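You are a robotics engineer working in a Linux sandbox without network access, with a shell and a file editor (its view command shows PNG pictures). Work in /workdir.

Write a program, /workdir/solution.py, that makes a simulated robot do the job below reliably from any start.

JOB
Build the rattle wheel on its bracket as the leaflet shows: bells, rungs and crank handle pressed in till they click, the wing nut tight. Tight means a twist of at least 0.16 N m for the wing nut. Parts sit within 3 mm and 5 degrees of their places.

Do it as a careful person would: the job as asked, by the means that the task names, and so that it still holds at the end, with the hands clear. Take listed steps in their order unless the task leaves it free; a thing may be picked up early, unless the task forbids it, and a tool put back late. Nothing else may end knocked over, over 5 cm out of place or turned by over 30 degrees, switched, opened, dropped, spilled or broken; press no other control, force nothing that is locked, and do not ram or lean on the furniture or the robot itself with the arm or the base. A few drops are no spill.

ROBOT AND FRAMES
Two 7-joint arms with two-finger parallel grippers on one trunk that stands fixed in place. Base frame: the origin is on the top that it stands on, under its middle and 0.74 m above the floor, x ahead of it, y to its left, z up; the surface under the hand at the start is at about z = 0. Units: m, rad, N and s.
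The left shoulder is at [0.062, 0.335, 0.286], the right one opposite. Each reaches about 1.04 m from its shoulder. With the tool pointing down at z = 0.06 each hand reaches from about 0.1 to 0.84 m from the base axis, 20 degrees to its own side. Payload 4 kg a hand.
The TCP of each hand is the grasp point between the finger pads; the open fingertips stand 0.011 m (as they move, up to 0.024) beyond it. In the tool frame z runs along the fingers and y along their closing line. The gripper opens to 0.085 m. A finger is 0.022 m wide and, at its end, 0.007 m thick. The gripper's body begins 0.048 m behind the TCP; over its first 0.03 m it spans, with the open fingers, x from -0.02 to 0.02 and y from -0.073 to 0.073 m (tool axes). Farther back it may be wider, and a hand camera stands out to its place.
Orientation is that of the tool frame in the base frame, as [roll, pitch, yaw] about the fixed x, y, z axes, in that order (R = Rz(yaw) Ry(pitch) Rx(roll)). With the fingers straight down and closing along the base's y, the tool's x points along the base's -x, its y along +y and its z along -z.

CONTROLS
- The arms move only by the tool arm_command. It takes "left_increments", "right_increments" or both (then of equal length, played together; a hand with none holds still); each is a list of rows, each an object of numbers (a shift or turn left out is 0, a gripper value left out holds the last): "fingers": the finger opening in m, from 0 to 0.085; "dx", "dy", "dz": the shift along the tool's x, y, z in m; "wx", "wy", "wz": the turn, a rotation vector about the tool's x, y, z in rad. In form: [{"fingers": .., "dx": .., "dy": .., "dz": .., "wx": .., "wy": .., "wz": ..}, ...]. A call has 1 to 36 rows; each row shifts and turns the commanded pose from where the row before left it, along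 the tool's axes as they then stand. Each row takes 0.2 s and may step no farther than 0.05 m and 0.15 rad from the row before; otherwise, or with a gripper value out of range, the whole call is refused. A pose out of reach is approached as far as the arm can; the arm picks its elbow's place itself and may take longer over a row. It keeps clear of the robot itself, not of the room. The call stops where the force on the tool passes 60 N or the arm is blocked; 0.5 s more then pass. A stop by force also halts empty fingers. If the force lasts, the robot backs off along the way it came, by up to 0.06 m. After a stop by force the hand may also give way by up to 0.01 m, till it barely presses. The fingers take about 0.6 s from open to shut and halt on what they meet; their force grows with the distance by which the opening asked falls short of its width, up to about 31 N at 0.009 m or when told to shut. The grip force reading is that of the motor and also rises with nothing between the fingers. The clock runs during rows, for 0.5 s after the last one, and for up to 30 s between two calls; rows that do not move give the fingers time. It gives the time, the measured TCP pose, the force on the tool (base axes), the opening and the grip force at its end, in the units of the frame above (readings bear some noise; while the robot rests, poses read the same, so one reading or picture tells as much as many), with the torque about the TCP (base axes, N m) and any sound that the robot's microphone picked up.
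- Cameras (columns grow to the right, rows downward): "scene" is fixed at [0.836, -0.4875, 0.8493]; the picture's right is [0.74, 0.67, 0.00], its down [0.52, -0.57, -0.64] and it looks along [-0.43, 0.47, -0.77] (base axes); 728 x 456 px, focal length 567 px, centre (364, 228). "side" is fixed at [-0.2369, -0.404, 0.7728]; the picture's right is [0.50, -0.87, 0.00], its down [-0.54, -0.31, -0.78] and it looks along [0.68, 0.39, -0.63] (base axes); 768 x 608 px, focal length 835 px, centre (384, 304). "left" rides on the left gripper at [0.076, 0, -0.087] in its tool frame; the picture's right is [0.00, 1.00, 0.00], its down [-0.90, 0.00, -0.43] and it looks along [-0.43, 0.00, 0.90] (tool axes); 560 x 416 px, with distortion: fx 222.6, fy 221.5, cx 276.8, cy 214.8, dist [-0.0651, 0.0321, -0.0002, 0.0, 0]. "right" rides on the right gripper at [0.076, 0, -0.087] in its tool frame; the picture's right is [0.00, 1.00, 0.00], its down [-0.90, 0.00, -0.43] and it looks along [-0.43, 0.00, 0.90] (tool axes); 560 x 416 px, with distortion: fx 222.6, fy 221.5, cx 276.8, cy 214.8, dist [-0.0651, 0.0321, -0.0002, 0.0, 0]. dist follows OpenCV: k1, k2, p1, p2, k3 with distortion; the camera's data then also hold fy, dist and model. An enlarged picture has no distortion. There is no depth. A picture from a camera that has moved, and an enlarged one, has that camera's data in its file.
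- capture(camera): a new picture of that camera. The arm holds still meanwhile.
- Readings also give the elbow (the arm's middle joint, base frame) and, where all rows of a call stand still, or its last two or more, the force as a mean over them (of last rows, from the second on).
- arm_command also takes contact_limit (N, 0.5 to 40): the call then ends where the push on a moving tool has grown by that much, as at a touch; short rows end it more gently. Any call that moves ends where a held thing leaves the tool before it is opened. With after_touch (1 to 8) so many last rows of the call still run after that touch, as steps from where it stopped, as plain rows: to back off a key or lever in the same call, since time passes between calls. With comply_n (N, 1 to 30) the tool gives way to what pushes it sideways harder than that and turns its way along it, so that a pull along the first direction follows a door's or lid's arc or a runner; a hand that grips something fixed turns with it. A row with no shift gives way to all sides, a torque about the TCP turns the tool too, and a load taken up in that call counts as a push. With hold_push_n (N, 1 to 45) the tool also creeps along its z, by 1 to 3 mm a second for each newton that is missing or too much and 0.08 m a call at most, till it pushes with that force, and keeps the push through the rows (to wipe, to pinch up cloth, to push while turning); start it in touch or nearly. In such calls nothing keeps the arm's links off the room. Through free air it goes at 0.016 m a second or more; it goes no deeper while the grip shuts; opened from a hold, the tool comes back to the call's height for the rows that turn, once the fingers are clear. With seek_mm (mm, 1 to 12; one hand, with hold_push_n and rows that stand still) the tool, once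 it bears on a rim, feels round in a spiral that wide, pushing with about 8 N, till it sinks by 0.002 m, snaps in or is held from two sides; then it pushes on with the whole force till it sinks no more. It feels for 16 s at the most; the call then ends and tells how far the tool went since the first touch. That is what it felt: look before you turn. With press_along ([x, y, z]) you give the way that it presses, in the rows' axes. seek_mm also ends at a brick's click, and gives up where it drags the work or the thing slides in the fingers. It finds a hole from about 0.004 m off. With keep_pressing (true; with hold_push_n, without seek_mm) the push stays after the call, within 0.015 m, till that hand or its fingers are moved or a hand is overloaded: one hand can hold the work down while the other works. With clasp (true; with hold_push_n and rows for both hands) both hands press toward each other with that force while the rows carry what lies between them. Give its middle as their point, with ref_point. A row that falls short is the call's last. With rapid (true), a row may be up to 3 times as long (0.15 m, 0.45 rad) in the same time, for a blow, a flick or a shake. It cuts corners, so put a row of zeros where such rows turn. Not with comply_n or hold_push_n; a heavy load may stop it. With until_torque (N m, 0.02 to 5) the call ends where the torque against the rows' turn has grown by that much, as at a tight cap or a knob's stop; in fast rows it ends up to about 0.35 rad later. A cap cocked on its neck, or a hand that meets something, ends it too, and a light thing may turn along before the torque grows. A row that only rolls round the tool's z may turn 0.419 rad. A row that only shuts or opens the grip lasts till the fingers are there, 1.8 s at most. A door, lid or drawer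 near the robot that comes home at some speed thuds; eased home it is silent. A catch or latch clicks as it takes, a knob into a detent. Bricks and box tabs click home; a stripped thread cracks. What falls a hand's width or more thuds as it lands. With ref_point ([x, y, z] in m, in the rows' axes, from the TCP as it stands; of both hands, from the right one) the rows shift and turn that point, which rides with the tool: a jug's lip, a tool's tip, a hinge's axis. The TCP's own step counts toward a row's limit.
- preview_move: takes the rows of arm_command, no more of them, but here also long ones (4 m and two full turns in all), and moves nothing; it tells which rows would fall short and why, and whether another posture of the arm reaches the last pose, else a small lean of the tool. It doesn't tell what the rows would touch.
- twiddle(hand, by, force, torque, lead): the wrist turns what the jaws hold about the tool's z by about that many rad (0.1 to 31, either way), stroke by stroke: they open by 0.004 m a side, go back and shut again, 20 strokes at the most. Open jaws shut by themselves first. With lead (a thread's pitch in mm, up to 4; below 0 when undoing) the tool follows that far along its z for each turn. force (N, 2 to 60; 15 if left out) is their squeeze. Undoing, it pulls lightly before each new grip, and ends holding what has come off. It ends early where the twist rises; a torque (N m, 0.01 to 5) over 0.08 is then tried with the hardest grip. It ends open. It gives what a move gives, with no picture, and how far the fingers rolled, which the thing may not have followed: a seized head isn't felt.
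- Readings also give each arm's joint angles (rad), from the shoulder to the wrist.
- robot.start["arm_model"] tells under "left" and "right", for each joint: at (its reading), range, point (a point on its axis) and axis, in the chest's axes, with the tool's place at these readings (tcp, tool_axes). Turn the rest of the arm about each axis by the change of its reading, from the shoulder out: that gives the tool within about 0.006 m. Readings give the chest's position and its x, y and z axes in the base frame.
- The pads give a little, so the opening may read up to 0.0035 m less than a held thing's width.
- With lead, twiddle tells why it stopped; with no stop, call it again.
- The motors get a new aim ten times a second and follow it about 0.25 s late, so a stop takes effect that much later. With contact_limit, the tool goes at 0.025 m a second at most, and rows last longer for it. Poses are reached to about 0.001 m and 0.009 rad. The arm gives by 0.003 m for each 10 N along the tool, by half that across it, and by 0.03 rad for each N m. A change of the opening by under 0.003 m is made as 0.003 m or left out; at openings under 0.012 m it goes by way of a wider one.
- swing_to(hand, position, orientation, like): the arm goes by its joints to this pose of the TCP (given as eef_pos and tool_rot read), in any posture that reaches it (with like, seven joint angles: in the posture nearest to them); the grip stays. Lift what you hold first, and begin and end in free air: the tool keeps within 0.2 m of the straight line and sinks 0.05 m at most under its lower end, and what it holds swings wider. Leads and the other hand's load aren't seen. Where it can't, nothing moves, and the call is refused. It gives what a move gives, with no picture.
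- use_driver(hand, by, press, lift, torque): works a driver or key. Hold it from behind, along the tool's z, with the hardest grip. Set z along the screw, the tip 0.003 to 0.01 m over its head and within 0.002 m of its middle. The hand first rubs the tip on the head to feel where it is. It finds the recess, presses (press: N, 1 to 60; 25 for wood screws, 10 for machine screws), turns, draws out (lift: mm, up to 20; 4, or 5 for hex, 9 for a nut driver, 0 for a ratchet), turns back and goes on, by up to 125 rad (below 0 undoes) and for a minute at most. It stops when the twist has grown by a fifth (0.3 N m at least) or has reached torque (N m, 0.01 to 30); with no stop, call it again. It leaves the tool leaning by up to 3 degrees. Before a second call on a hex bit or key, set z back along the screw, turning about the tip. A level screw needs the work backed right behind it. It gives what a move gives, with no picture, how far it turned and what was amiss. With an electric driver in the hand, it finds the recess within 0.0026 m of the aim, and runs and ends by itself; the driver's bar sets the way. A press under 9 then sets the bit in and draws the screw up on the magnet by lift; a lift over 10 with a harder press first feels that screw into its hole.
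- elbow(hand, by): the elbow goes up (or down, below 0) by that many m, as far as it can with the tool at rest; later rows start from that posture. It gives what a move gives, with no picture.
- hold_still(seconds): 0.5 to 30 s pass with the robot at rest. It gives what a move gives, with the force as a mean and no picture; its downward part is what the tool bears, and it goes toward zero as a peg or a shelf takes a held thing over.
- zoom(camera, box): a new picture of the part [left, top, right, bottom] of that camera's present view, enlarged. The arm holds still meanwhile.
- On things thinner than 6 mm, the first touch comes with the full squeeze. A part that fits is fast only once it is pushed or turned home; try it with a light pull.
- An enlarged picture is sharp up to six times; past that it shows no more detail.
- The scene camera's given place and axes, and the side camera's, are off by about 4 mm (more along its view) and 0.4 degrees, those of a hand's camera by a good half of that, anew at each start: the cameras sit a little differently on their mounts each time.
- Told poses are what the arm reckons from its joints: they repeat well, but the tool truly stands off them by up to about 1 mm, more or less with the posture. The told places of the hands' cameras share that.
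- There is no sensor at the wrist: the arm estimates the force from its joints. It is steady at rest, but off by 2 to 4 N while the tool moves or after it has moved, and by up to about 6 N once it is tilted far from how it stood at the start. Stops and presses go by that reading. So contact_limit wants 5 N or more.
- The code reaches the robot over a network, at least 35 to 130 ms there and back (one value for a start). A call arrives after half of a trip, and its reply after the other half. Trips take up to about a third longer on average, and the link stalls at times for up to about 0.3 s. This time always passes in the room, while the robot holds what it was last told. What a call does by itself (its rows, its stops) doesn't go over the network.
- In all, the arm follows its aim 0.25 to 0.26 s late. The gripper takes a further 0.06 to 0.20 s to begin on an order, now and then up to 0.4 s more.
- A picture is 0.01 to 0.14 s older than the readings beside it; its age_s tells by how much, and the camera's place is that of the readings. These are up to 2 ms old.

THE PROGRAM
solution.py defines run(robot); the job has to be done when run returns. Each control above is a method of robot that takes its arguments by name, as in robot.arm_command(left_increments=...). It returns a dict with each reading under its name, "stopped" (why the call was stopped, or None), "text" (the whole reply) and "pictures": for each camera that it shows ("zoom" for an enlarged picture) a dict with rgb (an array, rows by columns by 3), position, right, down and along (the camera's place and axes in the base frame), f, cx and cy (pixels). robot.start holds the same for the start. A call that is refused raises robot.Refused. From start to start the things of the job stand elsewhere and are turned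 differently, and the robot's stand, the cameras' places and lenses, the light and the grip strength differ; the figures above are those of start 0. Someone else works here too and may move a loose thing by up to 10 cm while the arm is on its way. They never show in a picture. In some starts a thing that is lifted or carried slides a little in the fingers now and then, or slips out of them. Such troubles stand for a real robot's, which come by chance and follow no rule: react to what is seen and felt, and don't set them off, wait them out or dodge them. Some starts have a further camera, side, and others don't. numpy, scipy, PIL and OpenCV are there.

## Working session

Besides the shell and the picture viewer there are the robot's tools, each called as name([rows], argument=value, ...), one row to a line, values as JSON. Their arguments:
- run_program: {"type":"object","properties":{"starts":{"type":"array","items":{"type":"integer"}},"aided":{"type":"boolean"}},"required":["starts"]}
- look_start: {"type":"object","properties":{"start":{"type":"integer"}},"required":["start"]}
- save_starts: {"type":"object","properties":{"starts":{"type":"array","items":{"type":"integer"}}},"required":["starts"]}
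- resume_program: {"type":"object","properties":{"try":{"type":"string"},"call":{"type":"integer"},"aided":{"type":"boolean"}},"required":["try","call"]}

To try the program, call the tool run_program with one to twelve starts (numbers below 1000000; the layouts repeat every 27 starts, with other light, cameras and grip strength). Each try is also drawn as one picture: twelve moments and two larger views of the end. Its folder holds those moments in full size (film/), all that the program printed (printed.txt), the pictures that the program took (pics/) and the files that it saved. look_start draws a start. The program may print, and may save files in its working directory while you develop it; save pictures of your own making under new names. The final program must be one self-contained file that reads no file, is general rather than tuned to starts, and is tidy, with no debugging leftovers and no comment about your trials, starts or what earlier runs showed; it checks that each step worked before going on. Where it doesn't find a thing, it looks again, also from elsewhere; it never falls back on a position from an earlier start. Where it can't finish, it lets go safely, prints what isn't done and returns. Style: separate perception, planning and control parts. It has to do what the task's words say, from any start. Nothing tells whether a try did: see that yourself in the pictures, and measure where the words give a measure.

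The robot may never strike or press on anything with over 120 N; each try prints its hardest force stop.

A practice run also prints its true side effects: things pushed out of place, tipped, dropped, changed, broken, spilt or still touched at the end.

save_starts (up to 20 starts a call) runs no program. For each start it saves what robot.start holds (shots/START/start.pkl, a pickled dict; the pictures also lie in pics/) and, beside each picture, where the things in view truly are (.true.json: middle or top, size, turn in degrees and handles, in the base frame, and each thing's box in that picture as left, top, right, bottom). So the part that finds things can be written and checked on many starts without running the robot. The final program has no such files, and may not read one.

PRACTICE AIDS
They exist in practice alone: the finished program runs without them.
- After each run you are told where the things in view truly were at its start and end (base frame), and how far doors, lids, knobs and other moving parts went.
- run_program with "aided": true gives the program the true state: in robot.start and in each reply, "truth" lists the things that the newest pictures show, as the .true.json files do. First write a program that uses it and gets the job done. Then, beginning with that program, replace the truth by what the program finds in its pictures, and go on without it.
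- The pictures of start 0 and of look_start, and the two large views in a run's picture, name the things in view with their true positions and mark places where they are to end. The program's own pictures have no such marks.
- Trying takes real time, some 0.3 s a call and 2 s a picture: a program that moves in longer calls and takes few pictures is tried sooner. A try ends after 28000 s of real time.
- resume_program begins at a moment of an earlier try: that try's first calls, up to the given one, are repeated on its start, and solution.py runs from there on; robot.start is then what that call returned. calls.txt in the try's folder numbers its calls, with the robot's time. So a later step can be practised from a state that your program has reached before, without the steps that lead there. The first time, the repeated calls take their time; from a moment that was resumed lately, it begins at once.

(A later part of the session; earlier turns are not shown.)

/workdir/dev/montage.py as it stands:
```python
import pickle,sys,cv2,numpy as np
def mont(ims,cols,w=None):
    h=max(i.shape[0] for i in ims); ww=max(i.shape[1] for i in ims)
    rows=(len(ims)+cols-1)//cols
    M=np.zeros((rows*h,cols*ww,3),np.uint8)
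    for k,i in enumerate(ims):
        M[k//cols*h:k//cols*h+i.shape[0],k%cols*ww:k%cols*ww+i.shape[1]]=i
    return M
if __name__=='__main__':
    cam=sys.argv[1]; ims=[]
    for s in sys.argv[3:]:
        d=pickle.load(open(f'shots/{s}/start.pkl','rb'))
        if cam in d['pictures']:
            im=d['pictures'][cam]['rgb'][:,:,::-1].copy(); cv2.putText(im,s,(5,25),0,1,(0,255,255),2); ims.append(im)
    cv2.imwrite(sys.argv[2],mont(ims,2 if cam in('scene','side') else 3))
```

```bash
cd /workdir; grep -v '^  ' runs/028_start3/out.txt | cut -c1-120; grep -v '^  ' runs/028_start7/out.txt | cut -c1-120; W=170 dev/lg 028_start7 502 530
```

```text
== done finding the things call 19 left 16 t 54.8 real 56
== done spacer on the axle call 43 left 15 t 86.1 real 90
== done hub disc on the axle call 70 left 14 t 121.0 real 129
== done bell 1 pressed in call 103 left 13 t 161.8 real 175
== done bell 2 pressed in call 137 left 12 t 206.1 real 222
== done rung 1 pressed in call 169 left 11 t 245.6 real 265
== done rung 2 pressed in call 200 left 10 t 279.7 real 305
== done rung 3 pressed in call 221 left 9 t 302.6 real 332
== done rung 4 pressed in call 251 left 8 t 336.6 real 372
== done rung 5 pressed in call 270 left 7 t 357.5 real 396
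== done rung 6 pressed in call 291 left 6 t 382.3 real 425
== done cover disc on the rungs call 317 left 5 t 414.9 real 462
== done wheel turned as shown call 326 left 4 t 426.9 real 485
== done washer on the axle call 350 left 3 t 455.8 real 518
== done wing nut tight call 434 left 2 t 624.0 real 663
== done crank handle pressed in call 459 left 1 t 662.7 real 699
== done wheel left as shown call 461 left 0 t 664.7 real 701
== done finding the things call 17 left 16 t 47.5 real 51
== done spacer on the axle call 35 left 15 t 71.8 real 77
== done hub disc on the axle call 53 left 14 t 98.6 real 105
== done bell 1 pressed in call 79 left 13 t 128.1 real 138
== done bell 2 pressed in call 117 left 12 t 182.4 real 194
== done rung 1 pressed in call 143 left 11 t 212.2 real 229
== done rung 2 pressed in call 167 left 10 t 239.3 real 258
rung 3 pressed in: the left arm did not get where it was sent
== done rung 3 pressed in call 227 left 9 t 337.8 real 368
== done rung 4 pressed in call 258 left 8 t 377.1 real 417
== done rung 5 pressed in call 285 left 7 t 410.6 real 458
== done rung 6 pressed in call 319 left 6 t 451.3 real 509
== done cover disc on the rungs call 359 left 5 t 506.7 real 564
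== done wheel turned as shown call 368 left 4 t 517.4 real 579
== done washer on the axle call 386 left 3 t 536.6 real 600
wing nut tight: the wing nut is not tight on its seat
== done wing nut tight call 502 left 2 t 742.2 real 759
crank handle pressed in: the crank handle has turned in the fingers
crank handle pressed in: the right arm did not get where it was sent
crank handle pressed in: the right arm did not get where it was sent
crank handle pressed in: the right arm did not get where it was sent
crank handle pressed in: the right arm did not get where it was sent
Stopped: crank handle pressed in: it failed 5 times. Not done: crank handle pressed in, wheel left as shown.
The hand could not be taken away: the right arm did not get where it was sent
  #503 746s r (602.8 -9.9 236.2 h55 t12.2) n8  F[-0.2, -0.5, 0.3] Tz0.15 g85.3 q7 0.00  
      true wheel hub 209 cov 210
    locate holder pic[153] (565.9 80.8 -0.4 y166.9 l0.0) sup 0.90 n139 d[ 0.2 -0.6  0.   0.   0.  -0. ]
    locate holder pic[154] (566.8 78.0 -0.4 y167.4 l0.0) sup 0.92 n120 d[-1.4  2.   0.   0.   0.   0.4]
    locate holder pic[155] (567.2 79.6 -0.4 y166.8 l0.0) sup 0.94 n170 d[-1.4  0.3  0.   0.   0.  -0.2]
      true wheel hub 209 cov 210
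    fit cover disc pic[156] (700.0 -14.3 87.5 y-150.1 l0.0) sup 0.94 n516 d[-0.7 -0.6  0.4  0.   0.  -0. ]
    plan_transfer cost 0.47 right pick (522.8 115.9 57.8 h62 t0.0) place (661.8 -36.2 135.7 h30 t0.0) w19
  #508 748s r (522.9 115.5 101.8 h62 t-0.3) n7  F[-0.3, 0.1, 0.5] Tz0.11 g31.2 q7 -0.09  
      true wheel hub 209 cov 210
    locate crank handle pic[157] (522.7 115.5 19.6 y167.0 l0.0) sup 0.83 n229 d[0.1 0.4 0.  0.  0.  0. ]
  #510 750s r (523.0 115.6 83.5 h62 t-0.2) n3  F[-0.3, -0.2, 0.3] Tz0.05 g31.2 q7 -0.09  
  #511 752s r (523.2 115.0 56.9 h62 t0.2) n6 contact=8 F[0.0, -1.6, 0.0] Tz0.31 g31.2 q7 -0.11  
  #512 753s r (523.1 115.0 58.1 h62 t0.2) n1  F[-0.6, -1.5, -0.1] Tz0.22 g18.8 q7 -0.11  
      true wheel hub 209 cov 210
    fit crank handle pic[158] (523.5 115.6 20.3 y167.0 l0.4) sup 0.74 n229 d[-0.2 -0.3  0.6 -0.4  0.1 -0. ]
      in hand, expected (523.2 115.4 19.6 y167.0 l0.0)
      truth crank handle [524. 116.  35.] yaw 77.0 tilt 0
  #514 755s r (551.5 120.0 58.5 h62 t-0.9) n9 contact=12 F[-9.5, 0.4, 1.9] Tz0.09 g18.8 q7 -0.00  
  #515 758s r (661.7 -36.6 156.4 h30 t0.5) n14  F[-0.7, -1.0, -0.9] Tz0.11 g18.8 q7 -0.21  
      true wheel hub -114 cov -114
    fit crank handle pic[159] (662.7 -36.1 120.8 y135.0 l0.7) sup 0.39 n233 d[ 0.  -0.2  2.2  0.   0.   0. ]
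    fit crank handle pic[159] (662.4 -36.0 115.6 y135.0 l0.7) sup 0.21 n229 d[ 0.3 -0.1 -0.5  0.   0.   0. ]
    fit crank handle pic[159] (662.4 -36.0 113.1 y135.0 l0.7) sup 0.21 n224 d[ 0.3 -0.  -0.5  0.   0.   0. ]
    fit crank handle pic[159] (662.4 -36.1 109.9 y135.0 l0.7) sup 0.27 n230 d[ 0.2 -0.  -1.2  0.   0.   0. ]
    fit crank handle pic[159] (662.5 -36.1 107.8 y135.0 l0.7) sup 0.26 n231 d[ 0.2 -0.  -0.8  0.   0.   0. ]
    fit crank handle pic[159] (662.6 -36.2 120.7 y135.0 l0.7) sup 0.38 n222 d[ 0.  -0.  -0.4  0.   0.   0. ]
crank handle pressed in: the crank handle has turned in the fingers
  #517 760s r (571.1 -8.6 72.0 h30 t0.5) n6  F[-0.1, -1.5, 0.0] Tz0.18 g18.8 q7 -0.53  
  #518 762s r (571.3 -8.4 52.6 h30 t0.5) n5 contact=7 F[0.2, -1.4, 0.4] Tz0.29 g18.8 q7 -0.54  
  #519 763s r (571.2 -8.6 53.7 h30 t0.5) n1  F[0.0, -1.4, 0.9] Tz0.28 g30.8 q7 -0.54  
  #520 764s r (571.1 -7.9 89.1 h30 t0.5) n5  F[-0.7, -0.7, 0.5] Tz0.02 g30.8 q7 -0.51  
  #521 766s r (571.1 -8.9 119.5 h30 t0.5) n3  F[-0.8, -0.7, -0.1] Tz0.10 g30.8 q7 -0.49  
  #522 767s r (603.4 -9.6 236.5 h55 t12.1) n5  F[-1.1, -1.3, -0.5] Tz0.02 g85.3 q7 -0.01  
      true wheel hub -114 cov -114
    locate holder pic[160] (576.0 67.8 -0.4 y177.8 l0.0) sup 0.38 n111 d[-12.7   9.8   0.    0.    0.   10.8]
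    locate holder pic[161] (578.9 82.5 -0.4 y-177.7 l0.0) sup 0.47 n93 d[-12.2  -5.2   0.    0.    0.   15.4]
    locate holder pic[162] (577.2 82.3 -0.4 y175.6 l0.0) sup 0.42 n145 d[-10.5  -4.6   0.    0.    0.    8.6]
    find holder [('-0.01', '(581.7 6.8 0.0 y-176.6 l0.0)')] ['-0.04', '-0.07', '-0.08']  6.6s
      true wheel hub -114 cov -114
    fit cover disc pic[163] (699.8 -15.3 87.2 y-149.6 l0.0) sup 0.66 n514 d[-0.   0.1  0.1  0.   0.   0.5]
    fit cover disc pic[163] (699.8 -15.3 87.3 y-156.3 l0.0) sup 0.66 n514 d[-0.1  0.1  0.1  0.   0.  -1.3]
    fit cover disc pic[163] (699.8 -15.3 87.2 y-143.7 l0.0) sup 0.66 n514 d[-0.   0.1  0.1  0.   0.   1.4]
    fit cover disc pic[163] (699.8 -15.3 87.2 y-157.5 l0.0) sup 0.66 n514 d[-0.1  0.1  0.1  0.   0.   2.6]
    fit cover disc pic[163] (699.8 -15.3 87.2 y-137.7 l0.0) sup 0.68 n514 d[-0.   0.1  0.1  0.   0.   2.3]
    fit cover disc pic[163] (699.8 -15.3 87.3 y-164.5 l0.0) sup 0.65 n514 d[-0.1  0.1  0.1  0.   0.   0.6]
    fit cover disc pic[163] (699.8 -15.3 87.2 y-134.5 l0.0) sup 0.67 n514 d[-0.   0.1  0.1  0.   0.   0.6]
    fit cover disc pic[163] (699.8 -15.3 87.4 y-173.6 l0.0) sup 0.94 n514 d[-0.1  0.1  0.2  0.   0.  -3.6]
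    leads [[727.0, 17.0, 104.0], [662.0, -32.0, 47.0], [739.0, -23.0, 104.0], [672.0, -41.0, 104.0], [688.0, 28.0, 104.0]] 
  #527 778s r (629.6 16.9 166.5 h0 t47.7) n13  F[-0.1, -0.1, -1.3] Tz0.19 g85.3 q7 -1.98  
      true wheel hub -114 cov -114
  #529 781s r (685.5 -6.9 209.9 h30 t15.0) n7  F[-1.3, -0.9, -0.5] Tz0.22 g85.3 q7 -0.31  
      true wheel hub -114 cov -114
```

```bash
cd /workdir; grep -c 'contact=12' runs/028_start{3,7}/out.txt; grep 'contact=12' runs/028_start{3,7}/out.txt | cut -c1-150; W=170 dev/lg 028_start7 167 205 | grep -v 'true wheel\|fit hub'
```

```text
runs/028_start3/out.txt:2
runs/028_start7/out.txt:2
runs/028_start3/out.txt:  #30 66s r (430.1 -152.6 50.1 h70 t-0.2) n3 contact=12 F[0.4, -0.4, -0.3] Tz-0.06 g20.0 q3 0.18 q7 0.98  
runs/028_start3/out.txt:  #450 651s r (539.5 -108.2 59.7 h10 t0.0) n4 contact=12 F[-1.4, -0.8, -0.5] Tz0.13 g18.9 q3 0.09 q7 -0.18  
runs/028_start7/out.txt:  #28 60s l (632.6 141.8 50.2 h49 t9.7) n4 contact=12 F[-1.8, -0.4, -2.1] Tz-0.05 g19.6 q3 0.90 q7 -0.76  
runs/028_start7/out.txt:  #514 755s r (551.5 120.0 58.5 h62 t-0.9) n9 contact=12 F[-9.5, 0.4, 1.9] Tz0.09 g18.8 q3 -0.92 q7 -0.00  
  #167 239s l (676.2 23.8 128.4 h-58 t9.9) n4  F[-0.3, -0.3, -2.3] Tz0.10 g24.4 q7 0.66  
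== done rung 2 pressed in call 167 left 10 t 239.3 real 258
    plan_transfer cost 1.95 left pick (543.3 8.8 75.6 h-56 t20.0) place (721.6 -48.4 104.5 h-58 t20.0) w12 1.3s
  #168 245s l (600.3 -10.3 237.0 h56 t11.8) n19  F[-0.5, 0.6, -2.3] Tz-0.05 g85.3 q7 -1.42  
    locate holder pic[61] (565.6 80.9 0.0 y167.0 l0.0) sup 0.78 n302 d[-5.1 -2.6  0.   0.   0.  -1.7]
    locate holder pic[62] (567.2 78.1 0.0 y167.3 l0.0) sup 0.78 n255 d[-7.2 -0.2  0.   0.   0.  -1.4]
    locate holder pic[63] (567.1 79.8 0.0 y166.8 l0.0) sup 0.82 n341 d[-6.8 -1.8  0.   0.   0.  -1.9]
    locate cover disc pic[61] (819.2 -115.9 0.0 y11.0 l0.0) sup 0.93 n149 d[-1.8  0.9  0.   0.   0.   0.4]
    locate cover disc pic[62] (820.9 -115.0 0.0 y11.4 l0.0) sup 0.92 n140 d[0.  1.5 0.  0.  0.  0.8]
    locate cover disc pic[63] (821.6 -117.9 0.0 y10.6 l0.0) sup 0.90 n135 d[ 0.2 -1.5  0.   0.   0.   0.1]
    plan_transfer cost 1.95 left pick (541.7 6.5 75.6 h-11 t20.0) place (740.1 -14.6 103.6 h0 t20.0) w12 1.2s
  #173 250s l (526.2 9.9 118.2 h-11 t20.0) n11  F[0.1, -0.9, -2.0] Tz0.16 g24.8 q7 -0.41  
    locate rung pic[65] (548.7 7.6 5.0 y168.7 l0.0) sup 0.99 n191 d[-3.  -2.5  0.   0.   0.   0. ]
  #175 251s l (536.5 11.2 100.0 h-11 t19.9) n3  F[-0.7, -1.2, -4.0] Tz0.02 g24.8 q7 -0.39  
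  #176 253s l (545.4 8.6 75.9 h-11 t20.1) n6 contact=8 F[-1.2, 0.1, -1.1] Tz-0.08 g24.8 q7 -0.38  
  #177 254s l (545.3 8.6 76.1 h-11 t20.1) n1  F[-1.1, 0.0, -0.8] Tz-0.07 g12.0 q7 -0.38  
    fit rung pic[66] (547.7 7.7 5.8 y168.7 l1.1) sup 0.75 n277 d[ 1.   0.1  0.8 -0.  -1.1 -0. ]
      in hand, expected (548.7 7.5 5.0 y168.7 l0.0)
      truth spool rung [549.   7.  37.] yaw 77.0 tilt 1
  #179 260s l (740.6 -14.3 123.0 h-0 t20.1) n24  F[0.1, -0.7, -2.2] Tz0.02 g12.0 q7 -0.45  
    fit rung pic[67] (743.3 -14.9 53.0 y179.8 l1.1) sup 0.74 n279 d[-0.1 -0.   0.2  0.   0.   0. ]
    fit rung pic[67] (743.4 -14.9 49.5 y179.8 l1.1) sup 0.79 n278 d[-0.2 -0.  -0.8  0.   0.   0. ]
    fit rung pic[67] (743.3 -14.9 48.7 y179.8 l1.1) sup 0.79 n278 d[-0.2 -0.   1.   0.   0.   0. ]
    fit rung pic[67] (743.2 -14.9 47.5 y179.8 l1.1) sup 0.78 n278 d[-0.   0.   2.2  0.   0.   0. ]
    fit rung pic[67] (743.2 -14.9 47.6 y179.8 l1.1) sup 0.78 n275 d[0.  0.  4.9 0.  0.  0. ]
    fit rung pic[67] (743.3 -14.9 53.0 y179.8 l1.1) sup 0.74 n279 d[-0.2 -0.1 -2.2  0.   0.   0. ]
  #182 269s l (691.9 -14.9 215.6 h-104 t20.4) n34  F[-1.6, -2.1, -1.0] Tz0.17 g12.0 q7 1.37  ['left hand out of reach, approached as far as the arm can: row 21 (row 21: j
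rung 3 pressed in: the left arm did not get where it was sent
  #183 273s l (815.9 64.2 89.1 h-15 t20.5) n16  F[-2.0, -2.3, -3.3] Tz0.09 g12.0 q7 0.02  
  #184 274s l (816.6 64.5 71.1 h-15 t20.5) n5 contact=7 F[-1.7, -0.3, -0.9] Tz0.09 g12.0 q7 0.03  
  #185 275s l (816.2 64.4 69.7 h-15 t20.5) n1  F[-1.4, -2.5, -3.0] Tz0.17 g24.4 q7 0.03  
  #186 277s l (806.5 67.1 103.6 h-15 t20.5) n5  F[0.8, -2.5, -3.1] Tz0.16 g24.4 q7 0.03  
  #187 278s l (806.7 67.9 168.5 h-15 t20.5) n5  F[-0.3, -1.4, -3.6] Tz0.07 g24.4 q7 0.01  
  #188 281s l (601.5 -11.0 238.2 h56 t12.0) n11  F[0.8, -0.1, -2.8] Tz0.07 g85.3 q7 -1.42  
    locate holder pic[69] (565.7 81.2 0.0 y166.9 l0.0) sup 0.77 n277 d[-5.2 -3.   0.   0.   0.  -1.8]
    locate holder pic[70] (567.1 78.1 0.0 y167.3 l0.0) sup 0.80 n238 d[-7.2 -0.2  0.   0.   0.  -1.4]
    locate holder pic[71] (567.0 79.8 0.0 y166.8 l0.0) sup 0.84 n320 d[-6.8 -1.8  0.   0.   0.  -1.9]
    locate cover disc pic[69] (819.5 -116.2 0.0 y10.9 l0.0) sup 0.92 n149 d[-1.6  0.6  0.   0.   0.   0.3]
    locate cover disc pic[70] (820.8 -115.0 0.0 y11.4 l0.0) sup 0.91 n140 d[0.  1.5 0.  0.  0.  0.8]
    locate cover disc pic[71] (821.4 -118.0 0.0 y11.3 l0.0) sup 0.91 n116 d[ 0.  -1.6  0.   0.   0.   0.7]
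    leads [[825.0, 62.0, 8.0], [559.0, 9.0, 26.0], [838.0, -355.0, 8.0], [762.0, -265.0, 8.0], [1039.0, -482.0, 8.0]] 
  #193 290s l (776.3 147.0 70.4 h-60 t47.9) n20  F[0.1, -3.1, -2.7] Tz0.13 g85.3 q7 1.01  
  #195 292s l (783.1 86.7 114.1 h-30 t15.0) n7  F[0.1, -1.6, -1.6] Tz0.10 g85.3 q7 0.16  
  #197 295s l (707.6 -6.2 129.7 h30 t47.7) n13  F[-0.7, -3.6, -2.6] Tz0.28 g85.3 q7 -1.45  
    find_part rung pic[73, 74, 75] at [825.  62.   8.] -> (819.8 63.4 0.0 y-9.6 l0.3) sup 0.87 n289 ev 7.2 9.7s
      truth spool rung [820.  63.  32.] yaw 73.0 tilt 0
    plan_transfer cost 2.52 left pick (812.2 62.3 69.5 h9 t30.0) place (671.0 -56.5 104.4 h30 t30.0) w12
  #199 307s l (600.9 -10.5 237.9 h56 t12.3) n7  F[-0.4, -1.2, -2.2] Tz-0.02 g85.3 q7 -1.47  
    locate holder pic[76] (565.7 81.2 0.0 y167.0 l0.0) sup 0.79 n277 d[-5.2 -3.   0.   0.   0.  -1.7]
    locate holder pic[77] (567.1 78.1 0.0 y167.3 l0.0) sup 0.80 n238 d[-7.2 -0.2  0.   0.   0.  -1.4]
    locate holder pic[78] (567.0 79.8 0.0 y166.8 l0.0) sup 0.83 n320 d[-6.8 -1.9  0.   0.   0.  -1.9]
    locate cover disc pic[76] (819.6 -115.4 0.0 y11.0 l0.0) sup 0.93 n149 d[-1.3  1.4  0.   0.   0.   0.4]
    locate cover disc pic[77] (820.9 -115.0 0.0 y11.4 l0.0) sup 0.92 n140 d[0.  1.5 0.  0.  0.  0.8]
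    locate cover disc pic[78] (821.6 -118.0 0.0 y10.6 l0.0) sup 0.91 n134 d[ 0.2 -1.5  0.   0.   0.   0. ]
    plan_transfer cost 2.55 left pick (812.2 62.3 69.5 h9 t30.0) place (671.5 -56.6 104.4 h30 t30.0) w12
  #204 311s l (789.1 59.6 107.3 h9 t29.7) n8  F[-1.4, -3.1, -4.8] Tz0.15 g23.6 q7 -0.64  
    locate rung pic[80] (820.0 63.2 -1.0 y-6.5 l0.0) sup 0.89 n254 d[ 0.1 -0.3  0.   0.   0.   0. ]
```

```bash
cd /workdir; W=190 dev/lg 028_start7 530 545 | grep -v 'true wheel\|fit hub'; W=150 dev/lg 028_start7 440 502 | grep -v 'true wheel\|fit wing' | tail -42
```

```text
  #531 784s r (727.6 -81.1 166.0 h90 t47.8) n13  F[-0.7, -1.0, 0.5] Tz0.27 g85.3 q7 1.17  
    find_part crank handle pic[164, 165, 166] at [727.  17. 104.] -> (0.0 0.0 0.0 y0.0 l0.0) sup 0.00 n0 ev -0.0 13.7s
      truth crank handle [564. -11.  29.] yaw -40.0 tilt 82
  #533 802s r (331.8 -446.1 429.7 h100 t0.4) n18  F[0.2, -0.9, -0.9] Tz0.10 g85.3 q7 1.41  
  #534 808s r swing_to (381.9 -445.8 430.0 h100 t0.3) n0  F[0.4, -1.1, 0.4] Tz0.12 g85.3 q7 2.09  
  #535 814s r (569.5 22.7 84.2 h-30 t62.3) n27  F[-1.2, 1.1, -1.9] Tz0.29 g85.3 q7 -1.09  
  #537 820s r (332.7 -446.6 428.0 h100 t0.3) n19  F[-0.4, -0.4, 0.7] Tz0.06 g85.3 q7 2.15  
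  #538 822s r swing_to (383.0 -445.7 429.0 h100 t0.4) n0  F[0.0, -0.3, -0.1] Tz0.25 g85.3 q7 2.10  
  #539 826s r (526.9 -31.1 168.8 h0 t48.5) n16  F[-0.3, -1.2, -1.6] Tz0.39 g85.3 q7 -0.43  
  #541 829s r (612.6 -118.2 107.9 h60 t47.9) n9  F[0.1, -0.7, 0.3] Tz0.24 g85.3 q7 -0.69  
    find_part crank handle pic[167, 168, 169] at [662. -32.  47.] -> (0.0 0.0 0.0 y0.0 l0.0) sup 0.00 n0 ev -0.0 12.9s
      truth crank handle [564. -11.  29.] yaw -40.0 tilt 82
  #543 844s r (640.1 -23.7 165.8 h-0 t47.9) n9  F[-0.5, -0.8, -2.4] Tz0.10 g85.3 q7 -0.84  
  #545 846s r (697.2 -48.0 209.7 h30 t15.0) n7  F[0.1, 0.5, -0.4] Tz0.08 g85.3 q7 0.08  
  #460 688s r hold_still (698.2 -15.8 148.6 h-41 t6.9) n0 seconds=0.5 F[0.0, -0.6, -0.4] Tz0.25 g21.6 q7 -1.28  
  #461 688s r (698.2 -15.7 148.5 h-45 t6.6) n1 until_t=1.0 F[-0.3, -0.3, -0.1] Tz0.36 g22.0 q7 -1.34  
  #462 690s r hold_still (698.2 -15.7 148.5 h-45 t6.6) n0 seconds=0.5 F[-0.4, -0.3, 0.1] Tz0.36 g21.6 q7 -1.34  
  #463 690s r (698.2 -15.8 148.5 h-49 t6.8) n1 until_t=1.0 F[0.7, -1.1, -0.2] Tz0.33 g22.0 q7 -1.41  
  #464 691s r hold_still (698.2 -15.7 148.5 h-49 t6.9) n0 seconds=0.5 F[0.6, -1.1, -0.2] Tz0.34 g21.6 q7 -1.41  
  #465 692s r (698.1 -15.7 148.6 h-53 t6.6) n1 until_t=1.0 F[-0.4, -0.8, 0.1] Tz0.20 g22.0 q7 -1.48  
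  #466 693s r hold_still (698.2 -15.7 148.6 h-53 t6.6) n0 seconds=0.5 F[-0.3, -0.9, 0.0] Tz0.20 g22.0 q7 -1.48  
  #467 694s r (698.1 -15.7 148.5 h-57 t6.8) n1 until_t=1.0 F[-0.9, -1.0, -0.5] Tz0.17 g22.0 q7 -1.54  
  #468 695s r hold_still (698.1 -15.6 148.5 h-57 t6.8) n0 seconds=0.5 F[-1.0, -1.3, -0.5] Tz0.17 g22.0 q7 -1.54  
  #469 696s r (698.0 -15.6 148.6 h-62 t6.6) n1 until_t=1.0 F[-1.1, -0.9, 0.0] Tz0.32 g22.0 q7 -1.61  
  #470 697s r hold_still (698.0 -15.6 148.6 h-62 t6.6) n0 seconds=0.5 F[-1.4, -1.0, 0.2] Tz0.32 g22.0 q7 -1.61  
  #471 697s r (698.1 -15.7 148.4 h-65 t-6.9) n1 until_t=1.0 F[-2.4, -1.3, 0.3] Tz0.10 g22.0 q7 -1.67  
  #472 698s r hold_still (698.1 -15.7 148.4 h-65 t-6.9) n0 seconds=0.5 F[-2.1, -1.1, 0.0] Tz0.09 g22.0 q7 -1.67  
  #473 699s r (698.0 -15.6 148.4 h-70 t-6.9) n1 until_t=1.0 F[-1.5, -0.9, -0.3] Tz0.07 g22.0 q7 -1.74  
  #474 700s r hold_still (698.0 -15.6 148.4 h-70 t-6.9) n0 seconds=0.5 F[-1.7, -0.9, -0.1] Tz0.07 g22.0 q7 -1.74  
  #475 701s r (698.0 -15.5 148.4 h-73 t-7.0) n1 until_t=1.0 F[-1.5, -0.1, -0.1] Tz0.30 g22.0 q7 -1.80  
  #476 702s r (697.3 -16.6 148.3 h-73 t-7.0) n1  F[-1.1, -0.4, -0.5] Tz0.29 g47.6 q7 -1.80  
  #477 706s r (698.1 -16.1 148.7 h137 t-7.0) n10  F[0.4, 0.7, 0.1] Tz0.17 g47.6 q7 1.66  
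  #478 708s r (697.9 -16.0 148.6 h137 t-7.0) n1  F[0.4, 0.7, 0.2] Tz0.19 g20.8 q7 1.67  
  #479 714s r (697.3 -16.4 149.7 h28 t7.1) n36 until_t=0.35 F[0.3, 0.2, 0.1] Tz0.15 g22.4 q7 -0.15 stopped in row 29 (right hand): the torque grew by 
  #480 715s r hold_still (697.6 -16.6 148.0 h28 t7.0) n0 seconds=0.5 F[0.8, 0.3, -0.2] Tz0.17 g22.0 q7 -0.15  
  #481 716s r (697.6 -16.9 148.9 h24 t6.8) n1 until_t=1.0 F[0.4, -0.6, 0.2] Tz0.15 g22.0 q7 -0.21  
  #482 717s r hold_still (697.6 -16.8 148.9 h24 t6.8) n0 seconds=0.5 F[0.5, -0.5, 0.3] Tz0.15 g22.0 q7 -0.21  
  #483 718s r (697.6 -16.8 148.8 h21 t7.0) n1 until_t=1.0 F[1.3, -2.1, 0.2] Tz1.10 g22.4 q7 -0.27  
  #484 719s r hold_still (697.9 -16.2 149.2 h21 t7.2) n0 seconds=0.5 F[3.3, 0.1, -0.4] Tz0.65 g22.8 q7 -0.27  
  #485 720s r (698.0 -16.7 149.0 h30 t7.3) n2 until_t=1.0 F[-0.4, -0.3, 0.4] Tz0.06 g20.8 q7 -0.11 stopped in row 2 (right hand): the held thing left 
  #486 721s r (697.8 -16.3 148.9 h30 t7.2) n1  F[-0.8, -0.4, 0.4] Tz0.06 g47.6 q7 -0.11  
  #487 723s r (697.7 -16.6 169.0 h30 t7.3) n4  F[-0.5, -0.8, -0.5] Tz0.05 g47.6 q7 -0.10  
wing nut tight: the wing nut is not tight on its seat
  #489 725s r (697.8 -16.7 168.9 h30 t7.3) n1  F[-0.7, -0.9, -0.7] Tz0.05 g53.6 q7 -0.10  
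  #490 727s r (697.5 -16.1 213.9 h30 t7.3) n6 contact=20 F[-0.1, -0.5, -0.5] Tz0.15 g53.6 q7 -0.07  
  #491 729s r (697.6 -16.5 168.7 h26 t7.0) n4  F[-0.5, -1.3, -0.1] Tz0.17 g47.6 q7 -0.16  
  #493 731s r (697.9 -15.9 148.4 h26 t7.1) n3  F[0.0, 0.0, -0.2] Tz0.13 g47.6 q7 -0.17  
  #494 732s r (697.8 -16.0 148.0 h26 t7.0) n1  F[0.1, -0.2, -0.2] Tz0.12 g47.6 q7 -0.17  
  #495 733s r (697.5 -16.2 148.0 h59 t7.0) n2  F[-0.3, -0.8, 0.3] Tz0.17 g47.6 q7 0.28  
  #496 734s r (698.0 -16.0 148.1 h59 t7.0) n1  F[-0.5, -0.8, 0.7] Tz0.14 g20.8 q7 0.28  
  #497 737s r (698.1 -15.9 148.4 h20 t6.9) n35 until_t=0.35 F[1.9, 0.3, 1.1] Tz0.61 g23.2 q7 -0.38 stopped in row 12 (right hand): the torque grew by 
  #498 738s r hold_still (698.2 -15.9 148.4 h20 t6.9) n0 seconds=0.5 F[1.8, -0.2, 1.3] Tz0.67 g23.2 q7 -0.38  
  #499 740s r (698.0 -16.4 148.2 h29 t6.6) n2 until_t=1.0 F[-1.1, -0.9, 0.3] Tz0.12 g21.6 q7 -0.22 stopped in row 2 (right hand): the held thing left 
  #500 741s r (697.8 -16.1 147.9 h29 t6.6) n1  F[-1.0, -0.7, 0.4] Tz0.09 g48.4 q7 -0.22  
  #501 742s r (698.1 -16.1 168.7 h29 t6.8) n4  F[-0.8, -0.5, -0.7] Tz0.24 g48.4 q7 -0.20  
== done wing nut tight call 502 left 2 t 742.2 real 759
```

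```bash
cd /workdir; W=260 dev/lg 028_start7 545 570 | grep -v 'true wheel\|fit hub\|locate'| cut -c1-330; W=150 dev/lg 028_start7 179 181 | grep  'true wheel\|fit hub\|turn_to'; W=150 dev/lg 028_start7 487 487 | grep 'fit wing' | sort -k10 -r | head -3; grep '#182' runs/028_start7/out.txt
```

```text
  #545 846s r (697.2 -48.0 209.7 h30 t15.0) n7  F[0.1, 0.5, -0.4] Tz0.08 g85.3 q7 0.08  
  #547 850s r (739.0 -121.5 165.9 h90 t48.0) n13  F[-0.1, -0.5, -1.5] Tz0.21 g85.3 q7 1.53  
    find_part crank handle pic[170, 171, 172] at [739. -23. 104.] -> (750.4 -15.1 63.0 y-110.8 l48.4) sup 0.88 n16 ev 1.7 14.0s
      truth crank handle [564. -11.  29.] yaw -40.0 tilt 82
  #549 867s r (647.8 -26.2 134.8 h-0 t47.8) n13  F[-0.2, 0.7, -0.9] Tz0.06 g85.3 q7 0.98  
  #551 870s r (704.1 -49.6 178.4 h30 t14.9) n7  F[-0.1, 0.1, -0.7] Tz0.21 g85.3 q7 2.77  
  #553 873s r (522.9 -240.9 299.2 h64 t7.7) n18  F[0.1, -0.1, 0.1] Tz0.25 g85.3 q7 3.06  ['right hand out of reach, approached as far as the arm can: row 9 (row 9: joint 6, 7 at its end (1 is at the shoulder); short by 0.033 m and 0.07 rad)']
crank handle pressed in: the right arm did not get where it was sent
  #554 873s r (522.8 -240.9 299.2 h64 t7.7) n1  F[0.2, 0.2, 0.2] Tz0.26 g85.3 q7 3.06  
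  #555 875s r (520.6 -239.3 313.8 h63 t7.7) n6 contact=20 F[0.8, 1.0, -0.2] Tz0.14 g85.3 q7 3.06  ['right hand out of reach, approached as far as the arm can: row 3 (row 3: joint 6, 7 at its end (1 is at the shoulder); short by 0.009 m and 0.0 rad)']
  #556 876s r (515.3 -242.9 314.8 h64 t7.8) n10  F[0.2, 0.0, 0.0] Tz0.07 g85.3 q7 3.06  ['right hand out of reach, approached as far as the arm can: row 1 (row 1: joint 6, 7 at its end (1 is at the shoulder); short by 0.029 m and 0.07 rad)']
crank handle pressed in: the right arm did not get where it was sent
  #557 876s r (515.4 -242.8 314.7 h64 t7.7) n1  F[0.1, -0.1, -0.1] Tz0.06 g85.3 q7 3.06  
  #558 877s r (514.6 -242.4 322.6 h64 t8.2) n6 contact=20 F[-0.2, -1.0, 0.6] Tz0.16 g85.3 q7 3.06  ['right hand out of reach, approached as far as the arm can: row 2 (row 2: joint 6, 7 at its end (1 is at the shoulder); short by 0.007 m and 0.0 rad)']
  #559 878s r (510.1 -244.7 323.8 h64 t8.3) n9  F[0.1, -0.2, 0.9] Tz0.17 g85.3 q7 3.06  ['right hand out of reach, approached as far as the arm can: row 1 (row 1: joint 6, 7 at its end (1 is at the shoulder); short by 0.031 m and 0.07 rad)']
crank handle pressed in: the right arm did not get where it was sent
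  #560 879s r (510.4 -244.8 323.7 h64 t8.2) n1  F[0.1, -0.3, 0.8] Tz0.17 g85.3 q7 3.06  
  #561 880s r (509.7 -244.5 330.0 h64 t8.1) n6 contact=20 F[0.3, -0.8, -0.3] Tz0.17 g85.3 q7 3.06  ['right hand out of reach, approached as far as the arm can: row 2 (row 2: joint 6, 7 at its end (1 is at the shoulder); short by 0.008 m and 0.0 rad)']
  #562 881s r (505.0 -247.5 330.8 h64 t8.2) n9  F[-0.1, -0.6, 0.6] Tz0.19 g85.3 q7 3.05  ['right hand out of reach, approached as far as the arm can: row 1 (row 1: joint 6, 7 at its end (1 is at the shoulder); short by 0.031 m and 0.07 rad)']
crank handle pressed in: the right arm did not get where it was sent
  #563 881s r (504.9 -247.2 330.8 h64 t8.1) n1  F[0.0, -0.4, 0.5] Tz0.19 g85.3 q7 3.05  
  #564 882s r (504.2 -246.7 337.6 h64 t8.1) n6 contact=20 F[-0.5, -1.1, -0.1] Tz0.02 g85.3 q7 3.06  ['right hand out of reach, approached as far as the arm can: row 2 (row 2: joint 6, 7 at its end (1 is at the shoulder); short by 0.008 m and 0.0 rad)']
Stopped: crank handle pressed in: it failed 5 times. Not done: crank handle pressed in, wheel left as shown.
  #565 883s r (504.2 -246.8 337.5 h64 t8.1) n1  F[-0.3, -1.1, -0.1] Tz0.02 g85.3 q7 3.06  
  #566 884s r (503.0 -246.0 344.5 h64 t8.1) n6 contact=20 F[0.2, 0.4, -0.3] Tz0.10 g85.3 q7 3.06  ['right hand out of reach, approached as far as the arm can: row 2 (row 2: joint 6, 7 at its end (1 is at the shoulder); short by 0.008 m and 0.0 rad)']
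  #567 885s r (498.9 -248.3 344.0 h64 t8.2) n9  F[0.3, -0.3, 0.1] Tz0.08 g85.3 q7 3.06  ['right hand out of reach, approached as far as the arm can: row 1 (row 1: joint 6, 7 at its end (1 is at the shoulder); short by 0.031 m and 0.087 rad)']
The hand could not be taken away: the right arm did not get where it was sent
      true wheel hub 150
      true wheel hub 150
    fit hub disc pic[68] (699.8 -14.8 30.1 y150.1 l0.0) sup 0.76 n217 d[-0.5  0.2  0.6  0.   0.  -0. ]
    fit hub disc pic[68] (699.8 -14.8 30.0 y142.1 l0.0) sup 0.61 n233 d[-0.5  0.2  0.5  0.   0.  -3. ]
    fit hub disc pic[68] (699.8 -14.8 30.1 y150.1 l0.0) sup 0.76 n216 d[-0.5  0.3  0.7  0.   0.  -5. ]
    fit hub disc pic[68] (699.8 -14.8 30.2 y137.8 l0.0) sup 0.71 n235 d[-0.5  0.2  0.7  0.   0.  -2.2]
    fit hub disc pic[68] (699.8 -14.8 30.0 y161.0 l0.0) sup 0.62 n252 d[-0.4  0.3  0.5  0.   0.   1. ]
    fit hub disc pic[68] (699.8 -14.8 30.1 y137.5 l0.0) sup 0.71 n233 d[-0.5  0.1  0.6  0.   0.   2.4]
    fit hub disc pic[68] (699.8 -14.8 30.1 y166.5 l0.0) sup 0.61 n251 d[-0.4  0.4  0.6  0.   0.   1.5]
    fit hub disc pic[68] (699.8 -14.8 30.1 y134.0 l0.0) sup 0.64 n233 d[-0.5  0.1  0.7  0.   0.   3.9]
    fit hub disc pic[68] (699.8 -14.8 30.1 y167.7 l0.0) sup 0.63 n239 d[-0.4  0.4  0.6  0.   0.  -2.4]
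    fit hub disc pic[68] (699.8 -14.8 29.9 y121.6 l0.0) sup 0.66 n254 d[-0.5  0.   0.4  0.   0.  -3.4]
    fit hub disc pic[68] (699.8 -14.8 30.0 y176.9 l0.0) sup 0.57 n310 d[-0.3  0.4  0.5  0.   0.   1.8]
    fit hub disc pic[68] (699.8 -14.8 29.9 y120.0 l0.0) sup 0.64 n258 d[-0.6 -0.   0.4  0.   0.  -0.1]
    fit hub disc pic[68] (699.8 -14.8 29.9 y-180.0 l0.0) sup 0.56 n321 d[-0.3  0.5  0.4  0.   0.  -0.1]
    fit hub disc pic[68] (699.8 -14.8 29.9 y-178.4 l0.0) sup 0.56 n310 d[-0.2  0.5  0.4  0.   0.  -3.5]
    fit hub disc pic[68] (699.8 -14.8 30.1 y-166.0 l0.0) sup 0.56 n263 d[-0.2  0.5  0.6  0.   0.   4. ]
    fit hub disc pic[68] (699.8 -14.8 30.1 y-163.4 l0.0) sup 0.60 n254 d[-0.2  0.5  0.6  0.   0.   1.5]
    fit hub disc pic[68] (699.8 -14.8 30.1 y-162.2 l0.0) sup 0.64 n246 d[-0.1  0.5  0.6  0.   0.  -2.2]
    fit hub disc pic[68] (699.8 -14.8 30.0 y-157.8 l0.0) sup 0.58 n241 d[-0.1  0.5  0.6  0.   0.  -2.9]
    fit hub disc pic[68] (699.9 -14.8 29.8 y-150.1 l0.0) sup 0.70 n216 d[-0.   0.6  0.3  0.   0.  -0.2]
    fit hub disc pic[68] (699.9 -14.8 29.9 y-150.0 l0.0) sup 0.70 n217 d[-0.   0.6  0.4  0.   0.  -5.1]
    fit hub disc pic[68] (699.8 -14.8 30.0 y-138.8 l0.0) sup 0.66 n236 d[0.1 0.5 0.6 0.  0.  1.1]
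    fit hub disc pic[68] (699.8 -14.9 30.0 y-136.1 l0.0) sup 0.65 n236 d[ 0.1  0.5  0.6  0.   0.  -1.2]
    fit hub disc pic[68] (699.8 -14.9 30.1 y-132.7 l0.0) sup 0.69 n212 d[ 0.2  0.5  0.6  0.   0.  -2.8]
    fit hub disc pic[68] (699.8 -14.9 29.9 y-122.8 l0.0) sup 0.66 n250 d[0.2 0.5 0.4 0.  0.  2.2]
    fit hub disc pic[68] (699.8 -14.8 29.9 y-121.9 l0.0) sup 0.64 n257 d[ 0.3  0.5  0.4  0.   0.  -2. ]
    fit hub disc pic[68] (699.8 -14.9 29.8 y-114.5 l0.0) sup 0.67 n216 d[0.3 0.5 0.3 0.  0.  0.4]
    fit hub disc pic[68] (699.8 -14.9 29.8 y-109.0 l0.0) sup 0.69 n212 d[0.4 0.4 0.3 0.  0.  1. ]
    fit hub disc pic[68] (699.8 -14.8 29.8 y-103.1 l0.0) sup 0.69 n209 d[0.4 0.4 0.4 0.  0.  1.8]
    fit hub disc pic[68] (699.8 -14.8 29.9 y-99.8 l0.0) sup 0.70 n204 d[0.4 0.4 0.4 0.  0.  0.1]
    fit hub disc pic[68] (699.8 -14.8 29.9 y-93.0 l0.0) sup 0.72 n197 d[0.4 0.3 0.4 0.  0.  1.9]
    fit hub disc pic[68] (699.9 -14.8 29.9 y-90.0 l0.0) sup 0.78 n192 d[ 0.5  0.3  0.4  0.   0.  -0. ]
    fit hub disc pic[68] (699.9 -14.8 29.9 y-89.9 l0.0) sup 0.77 n193 d[ 0.5  0.3  0.4  0.   0.  -5. ]
    fit hub disc pic[68] (699.8 -14.8 29.9 y-77.9 l0.0) sup 0.67 n213 d[0.5 0.2 0.4 0.  0.  2. ]
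    fit hub disc pic[68] (699.8 -14.9 29.9 y-73.4 l0.0) sup 0.64 n234 d[0.5 0.2 0.4 0.  0.  1.5]
    fit hub disc pic[68] (699.8 -14.9 29.9 y-73.5 l0.0) sup 0.64 n232 d[ 0.6  0.1  0.4  0.   0.  -3.6]
    fit hub disc pic[68] (699.8 -14.9 29.9 y-61.5 l0.0) sup 0.60 n249 d[0.6 0.1 0.4 0.  0.  3.5]
    fit hub disc pic[68] (699.8 -14.9 29.9 y-55.1 l0.0) sup 0.65 n252 d[0.6 0.  0.4 0.  0.  4.8]
    fit hub disc pic[68] (699.8 -14.9 29.9 y-54.9 l0.0) sup 0.65 n250 d[ 0.6 -0.   0.4  0.   0.   0. ]
    fit hub disc pic[68] (699.9 -14.9 30.1 y-53.5 l0.0) sup 0.65 n240 d[ 0.6 -0.1  0.6  0.   0.  -3.6]
    fit hub disc pic[68] (699.8 -14.9 29.9 y-41.7 l0.0) sup 0.68 n218 d[ 0.5 -0.1  0.4  0.   0.   3.2]
    fit hub disc pic[68] (699.8 -14.9 29.9 y-41.8 l0.0) sup 0.68 n219 d[ 0.5 -0.2  0.4  0.   0.  -1.8]
    fit hub disc pic[68] (699.8 -14.9 30.1 y-30.1 l0.0) sup 0.78 n258 d[ 0.5 -0.2  0.6  0.   0.   4.9]
    fit hub disc pic[68] (699.8 -14.9 30.1 y-29.9 l0.0) sup 0.77 n265 d[ 0.5 -0.3  0.6  0.   0.   0. ]
    fit hub disc pic[68] (699.8 -14.9 30.1 y-29.9 l0.0) sup 0.76 n257 d[ 0.5 -0.3  0.6  0.   0.  -5. ]
    fit hub disc pic[68] (699.8 -14.8 29.9 y-18.0 l0.0) sup 0.60 n241 d[ 0.4 -0.3  0.4  0.   0.   2. ]
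    fit hub disc pic[68] (699.8 -14.9 29.8 y-13.5 l0.0) sup 0.62 n292 d[ 0.4 -0.4  0.3  0.   0.   1.5]
    fit hub disc pic[68] (699.8 -14.9 29.9 y-9.1 l0.0) sup 0.55 n281 d[ 0.4 -0.4  0.4  0.   0.   0.8]
    fit hub disc pic[68] (699.8 -14.9 29.9 y-3.0 l0.0) sup 0.55 n303 d[ 0.3 -0.5  0.4  0.   0.   2. ]
    fit hub disc pic[68] (699.8 -14.9 29.9 y-2.7 l0.0) sup 0.53 n306 d[ 0.3 -0.5  0.4  0.   0.  -2.8]
    fit hub disc pic[68] (699.8 -14.9 29.8 y5.5 l0.0) sup 0.54 n300 d[ 0.3 -0.5  0.3  0.   0.   0.4]
    fit hub disc pic[68] (699.8 -14.8 30.0 y7.8 l0.0) sup 0.54 n281 d[ 0.2 -0.5  0.5  0.   0.  -2.3]
    fit hub disc pic[68] (699.8 -14.8 29.8 y17.0 l0.0) sup 0.57 n243 d[ 0.2 -0.5  0.3  0.   0.   2. ]
    fit hub disc pic[68] (699.8 -14.8 29.9 y20.2 l0.0) sup 0.61 n227 d[ 0.1 -0.5  0.4  0.   0.   0.1]
    fit hub disc pic[68] (699.8 -14.8 29.9 y27.2 l0.0) sup 0.68 n224 d[ 0.1 -0.5  0.4  0.   0.   2.2]
    fit hub disc pic[68] (699.8 -14.8 29.8 y29.9 l0.0) sup 0.74 n274 d[ 0.  -0.6  0.3  0.   0.  -0.2]
    fit hub disc pic[68] (699.8 -14.8 29.8 y30.1 l0.0) sup 0.72 n266 d[-0.  -0.6  0.4  0.   0.  -5. ]
    fit hub disc pic[68] (699.8 -14.8 29.9 y42.5 l0.0) sup 0.66 n218 d[-0.1 -0.5  0.4  0.   0.   2.4]
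    fit hub disc pic[68] (699.8 -14.8 29.9 y42.7 l0.0) sup 0.66 n220 d[-0.1 -0.5  0.4  0.   0.  -2.4]
    fit hub disc pic[68] (699.8 -14.9 29.8 y57.1 l0.0) sup 0.63 n249 d[-0.2 -0.5  0.3  0.   0.   7. ]
    fit hub disc pic[68] (699.8 -14.9 29.8 y57.1 l0.0) sup 0.64 n250 d[-0.2 -0.5  0.3  0.   0.   2. ]
    fit hub disc pic[68] (699.8 -14.9 29.8 y57.0 l0.0) sup 0.64 n251 d[-0.3 -0.5  0.3  0.   0.  -3.1]
    fit hub disc pic[68] (699.8 -14.9 29.8 y65.5 l0.0) sup 0.62 n234 d[-0.3 -0.5  0.3  0.   0.   0.5]
    fit hub disc pic[68] (699.8 -14.9 29.8 y70.5 l0.0) sup 0.66 n225 d[-0.4 -0.4  0.3  0.   0.   0.4]
    fit hub disc pic[68] (699.8 -14.8 29.9 y76.9 l0.0) sup 0.68 n216 d[-0.4 -0.4  0.4  0.   0.   1.9]
    fit hub disc pic[68] (699.8 -14.8 29.9 y80.2 l0.0) sup 0.70 n204 d[-0.4 -0.4  0.4  0.   0.   0.1]
    fit hub disc pic[68] (699.8 -14.8 29.9 y87.0 l0.0) sup 0.72 n197 d[-0.4 -0.3  0.4  0.   0.   1.9]
    fit hub disc pic[68] (699.9 -14.8 29.9 y90.0 l0.0) sup 0.78 n192 d[-0.5 -0.3  0.4  0.   0.  -0. ]
    fit hub disc pic[68] (699.9 -14.8 29.9 y90.1 l0.0) sup 0.77 n193 d[-0.5 -0.3  0.4  0.   0.  -5. ]
    fit hub disc pic[68] (699.8 -14.8 29.9 y102.1 l0.0) sup 0.69 n207 d[-0.5 -0.2  0.4  0.   0.   2. ]
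    fit hub disc pic[68] (699.8 -14.9 29.9 y106.9 l0.0) sup 0.67 n219 d[-0.5 -0.1  0.4  0.   0.   1.9]
    fit hub disc pic[68] (699.8 -14.9 29.9 y107.1 l0.0) sup 0.66 n218 d[-0.6 -0.1  0.4  0.   0.  -3. ]
    fit hub disc pic[68] (699.8 -14.8 29.9 y114.4 l0.0) sup 0.64 n225 d[-0.6 -0.1  0.5  0.   0.  -0.7]
    fit wing nut pic[150] (700.4 -14.8 122.3 y58.9 l0.0) sup 0.74 n331 d[ 0.6 -0.4 -1.4  0.   0.  -1.1]
    fit wing nut pic[150] (699.7 -15.4 120.1 y59.5 l0.0) sup 0.72 n330 d[-0.1 -0.1  0.5  0.   0.  -0.5]
    fit wing nut pic[150] (700.5 -14.7 122.6 y76.5 l0.0) sup 0.50 n335 d[ 0.6 -0.6 -1.   0.   0.   1.5]
  #182 269s l (691.9 -14.9 215.6 h-104 t20.4) n34  F[-1.6, -2.1, -1.0] Tz0.17 g12.0 q3 -0.18 q7 1.37  ['left hand out of reach, approached as far as the arm can: row 21 (row 21: joint 4 at its end (1 is at the shoulder); short by 0.003 m and 0.14 rad)']
```

```bash
cd /workdir; cat dev/dv.py; cat dev/v.py | head -30
```

```text
"dev helpers"
import sys,pickle,json,glob,time,numpy as np,cv2
sys.path.insert(0,'/workdir/dev')
from sol import *
from montage import mont
np.set_printoptions(precision=2,suppress=True,linewidth=170)
def draw(view,items,sc=1.0,txt='',screens=Solids()):
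    im=cv2.resize(np.clip(view.image,0,255).astype(np.uint8)[:,:,::-1].copy(),None,fx=sc,fy=sc,interpolation=cv2.INTER_CUBIC)
    for k,(sh,pose) in enumerate(items):
        P,_=view.visible_edges(sh,pose,screens,6/sc)
        for u in view.project(P): cv2.circle(im,tuple(np.round(((u+.5)*sc-.5)*16).astype(int).tolist()),12,[(0,255,0),(255,255,0),(255,0,255),(255,80,0)][k%4],-1,cv2.LINE_AA,4)
    cv2.putText(im,txt,(3,14),0,0.5,(0,255,255),1); return im
def show(ims,cols,out='/workdir/tmp/a.png'): cv2.imwrite(out,mont(ims,cols))
def start(s): return pickle.load(open(f'/workdir/shots/{s}/start.pkl','rb'))
def truth(s): return sum([json.load(open(f))['things'] for f in glob.glob(f'/workdir/shots/{s}/pics/*.true.json')],[])
def oldview(l,cal=(0.3,2.5,2.5)):
    T=np.eye(4); T[:3,:3]=l['R']; T[:3,3]=l['p']*1e3
    v=View(l['pic'],T@shift(*cal)@CAMERA_MOUNT,fingers(l['gap']*1e3).moved(T)); v.tool=T; return v
def xyzy(p): return np.r_[p[:3,3],yaw_of(p)/DEG]
import sol as _sol, v as _v
_cache={}
def rview(run,i):
    if run not in _cache: _cache[run]=_v.load(run)
    V,F=_cache[run]; d=V[i][0]; s=Solids(d['screens'])
    w=View(dict(rgb=cv2.imread(F[i-1])[:,:,::-1],f=d['f'],cx=d['cx'],cy=d['cy']),d['camera'],s); w.fits=d['fits']; return w
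def shape_named(n): return next(v for v in vars(_sol).values() if isinstance(v,Shape) and v.name==n and v is not FULL_HOLDER)
class _A: pass
def rworld(run,call):
    st=pickle.load(open(f'/workdir/runs/{run}/state_{call}.pkl','rb')); w=World(); arms={}
    for d in st['arms']: a=_A(); a.__dict__.update(d); arms[d['side']]=a
    w.things=[Thing(shape_named(n),np.eye(4)) for n,_,_ in st['things']]
    for t,(_,c,d) in zip(w.things,st['things']): t.__dict__.update(d); t.carrier=None if c is None else (arms[c] if isinstance(c,str) else w.things[c])
    w.arms=[arms[d['side']] for d in st['arms']]
    return w
"v.py run cols scale id... : pictures of a run with the fits drawn"
import sys,pickle,glob,cv2,numpy as np
sys.path.insert(0,'/workdir/dev')
from montage import mont
def load(run):
    V={}
    for v in pickle.load(open(f'/workdir/runs/{run}/views.pkl','rb')): V.setdefault(v['id'],[]).append(v)
    F=[f for f in sorted(glob.glob(f'/workdir/runs/{run}/pics/*.png')) if not f.split('/')[-1].startswith('000')]
    return V,F
if __name__=='__main__':
    run=sys.argv[1]; V,F=load(run); ims=[]; sc=float(sys.argv[3])
    for a in sys.argv[4:]:
        i=int(a.rstrip('n')); im=cv2.imread(F[i-1]); im=cv2.resize(im,None,fx=sc,fy=sc,interpolation=cv2.INTER_AREA)
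        if not a.endswith('n'):
            for k,f in enumerate(sum([v['fits'] for v in V.get(i,[])],[])[-3:]):
                for u in f['pts']: cv2.circle(im,tuple(np.round(((u+.5)*sc-.5)*16).astype(int).tolist()),14,[(0,255,0),(255,255,0),(255,0,255)][k%3],-1,cv2.LINE_AA,4)
        cv2.putText(im,str(i),(3,14),0,0.5,(0,255,255),1); ims.append(im)
    cv2.imwrite('/workdir/tmp/a.png',mont(ims,int(sys.argv[2])))
```

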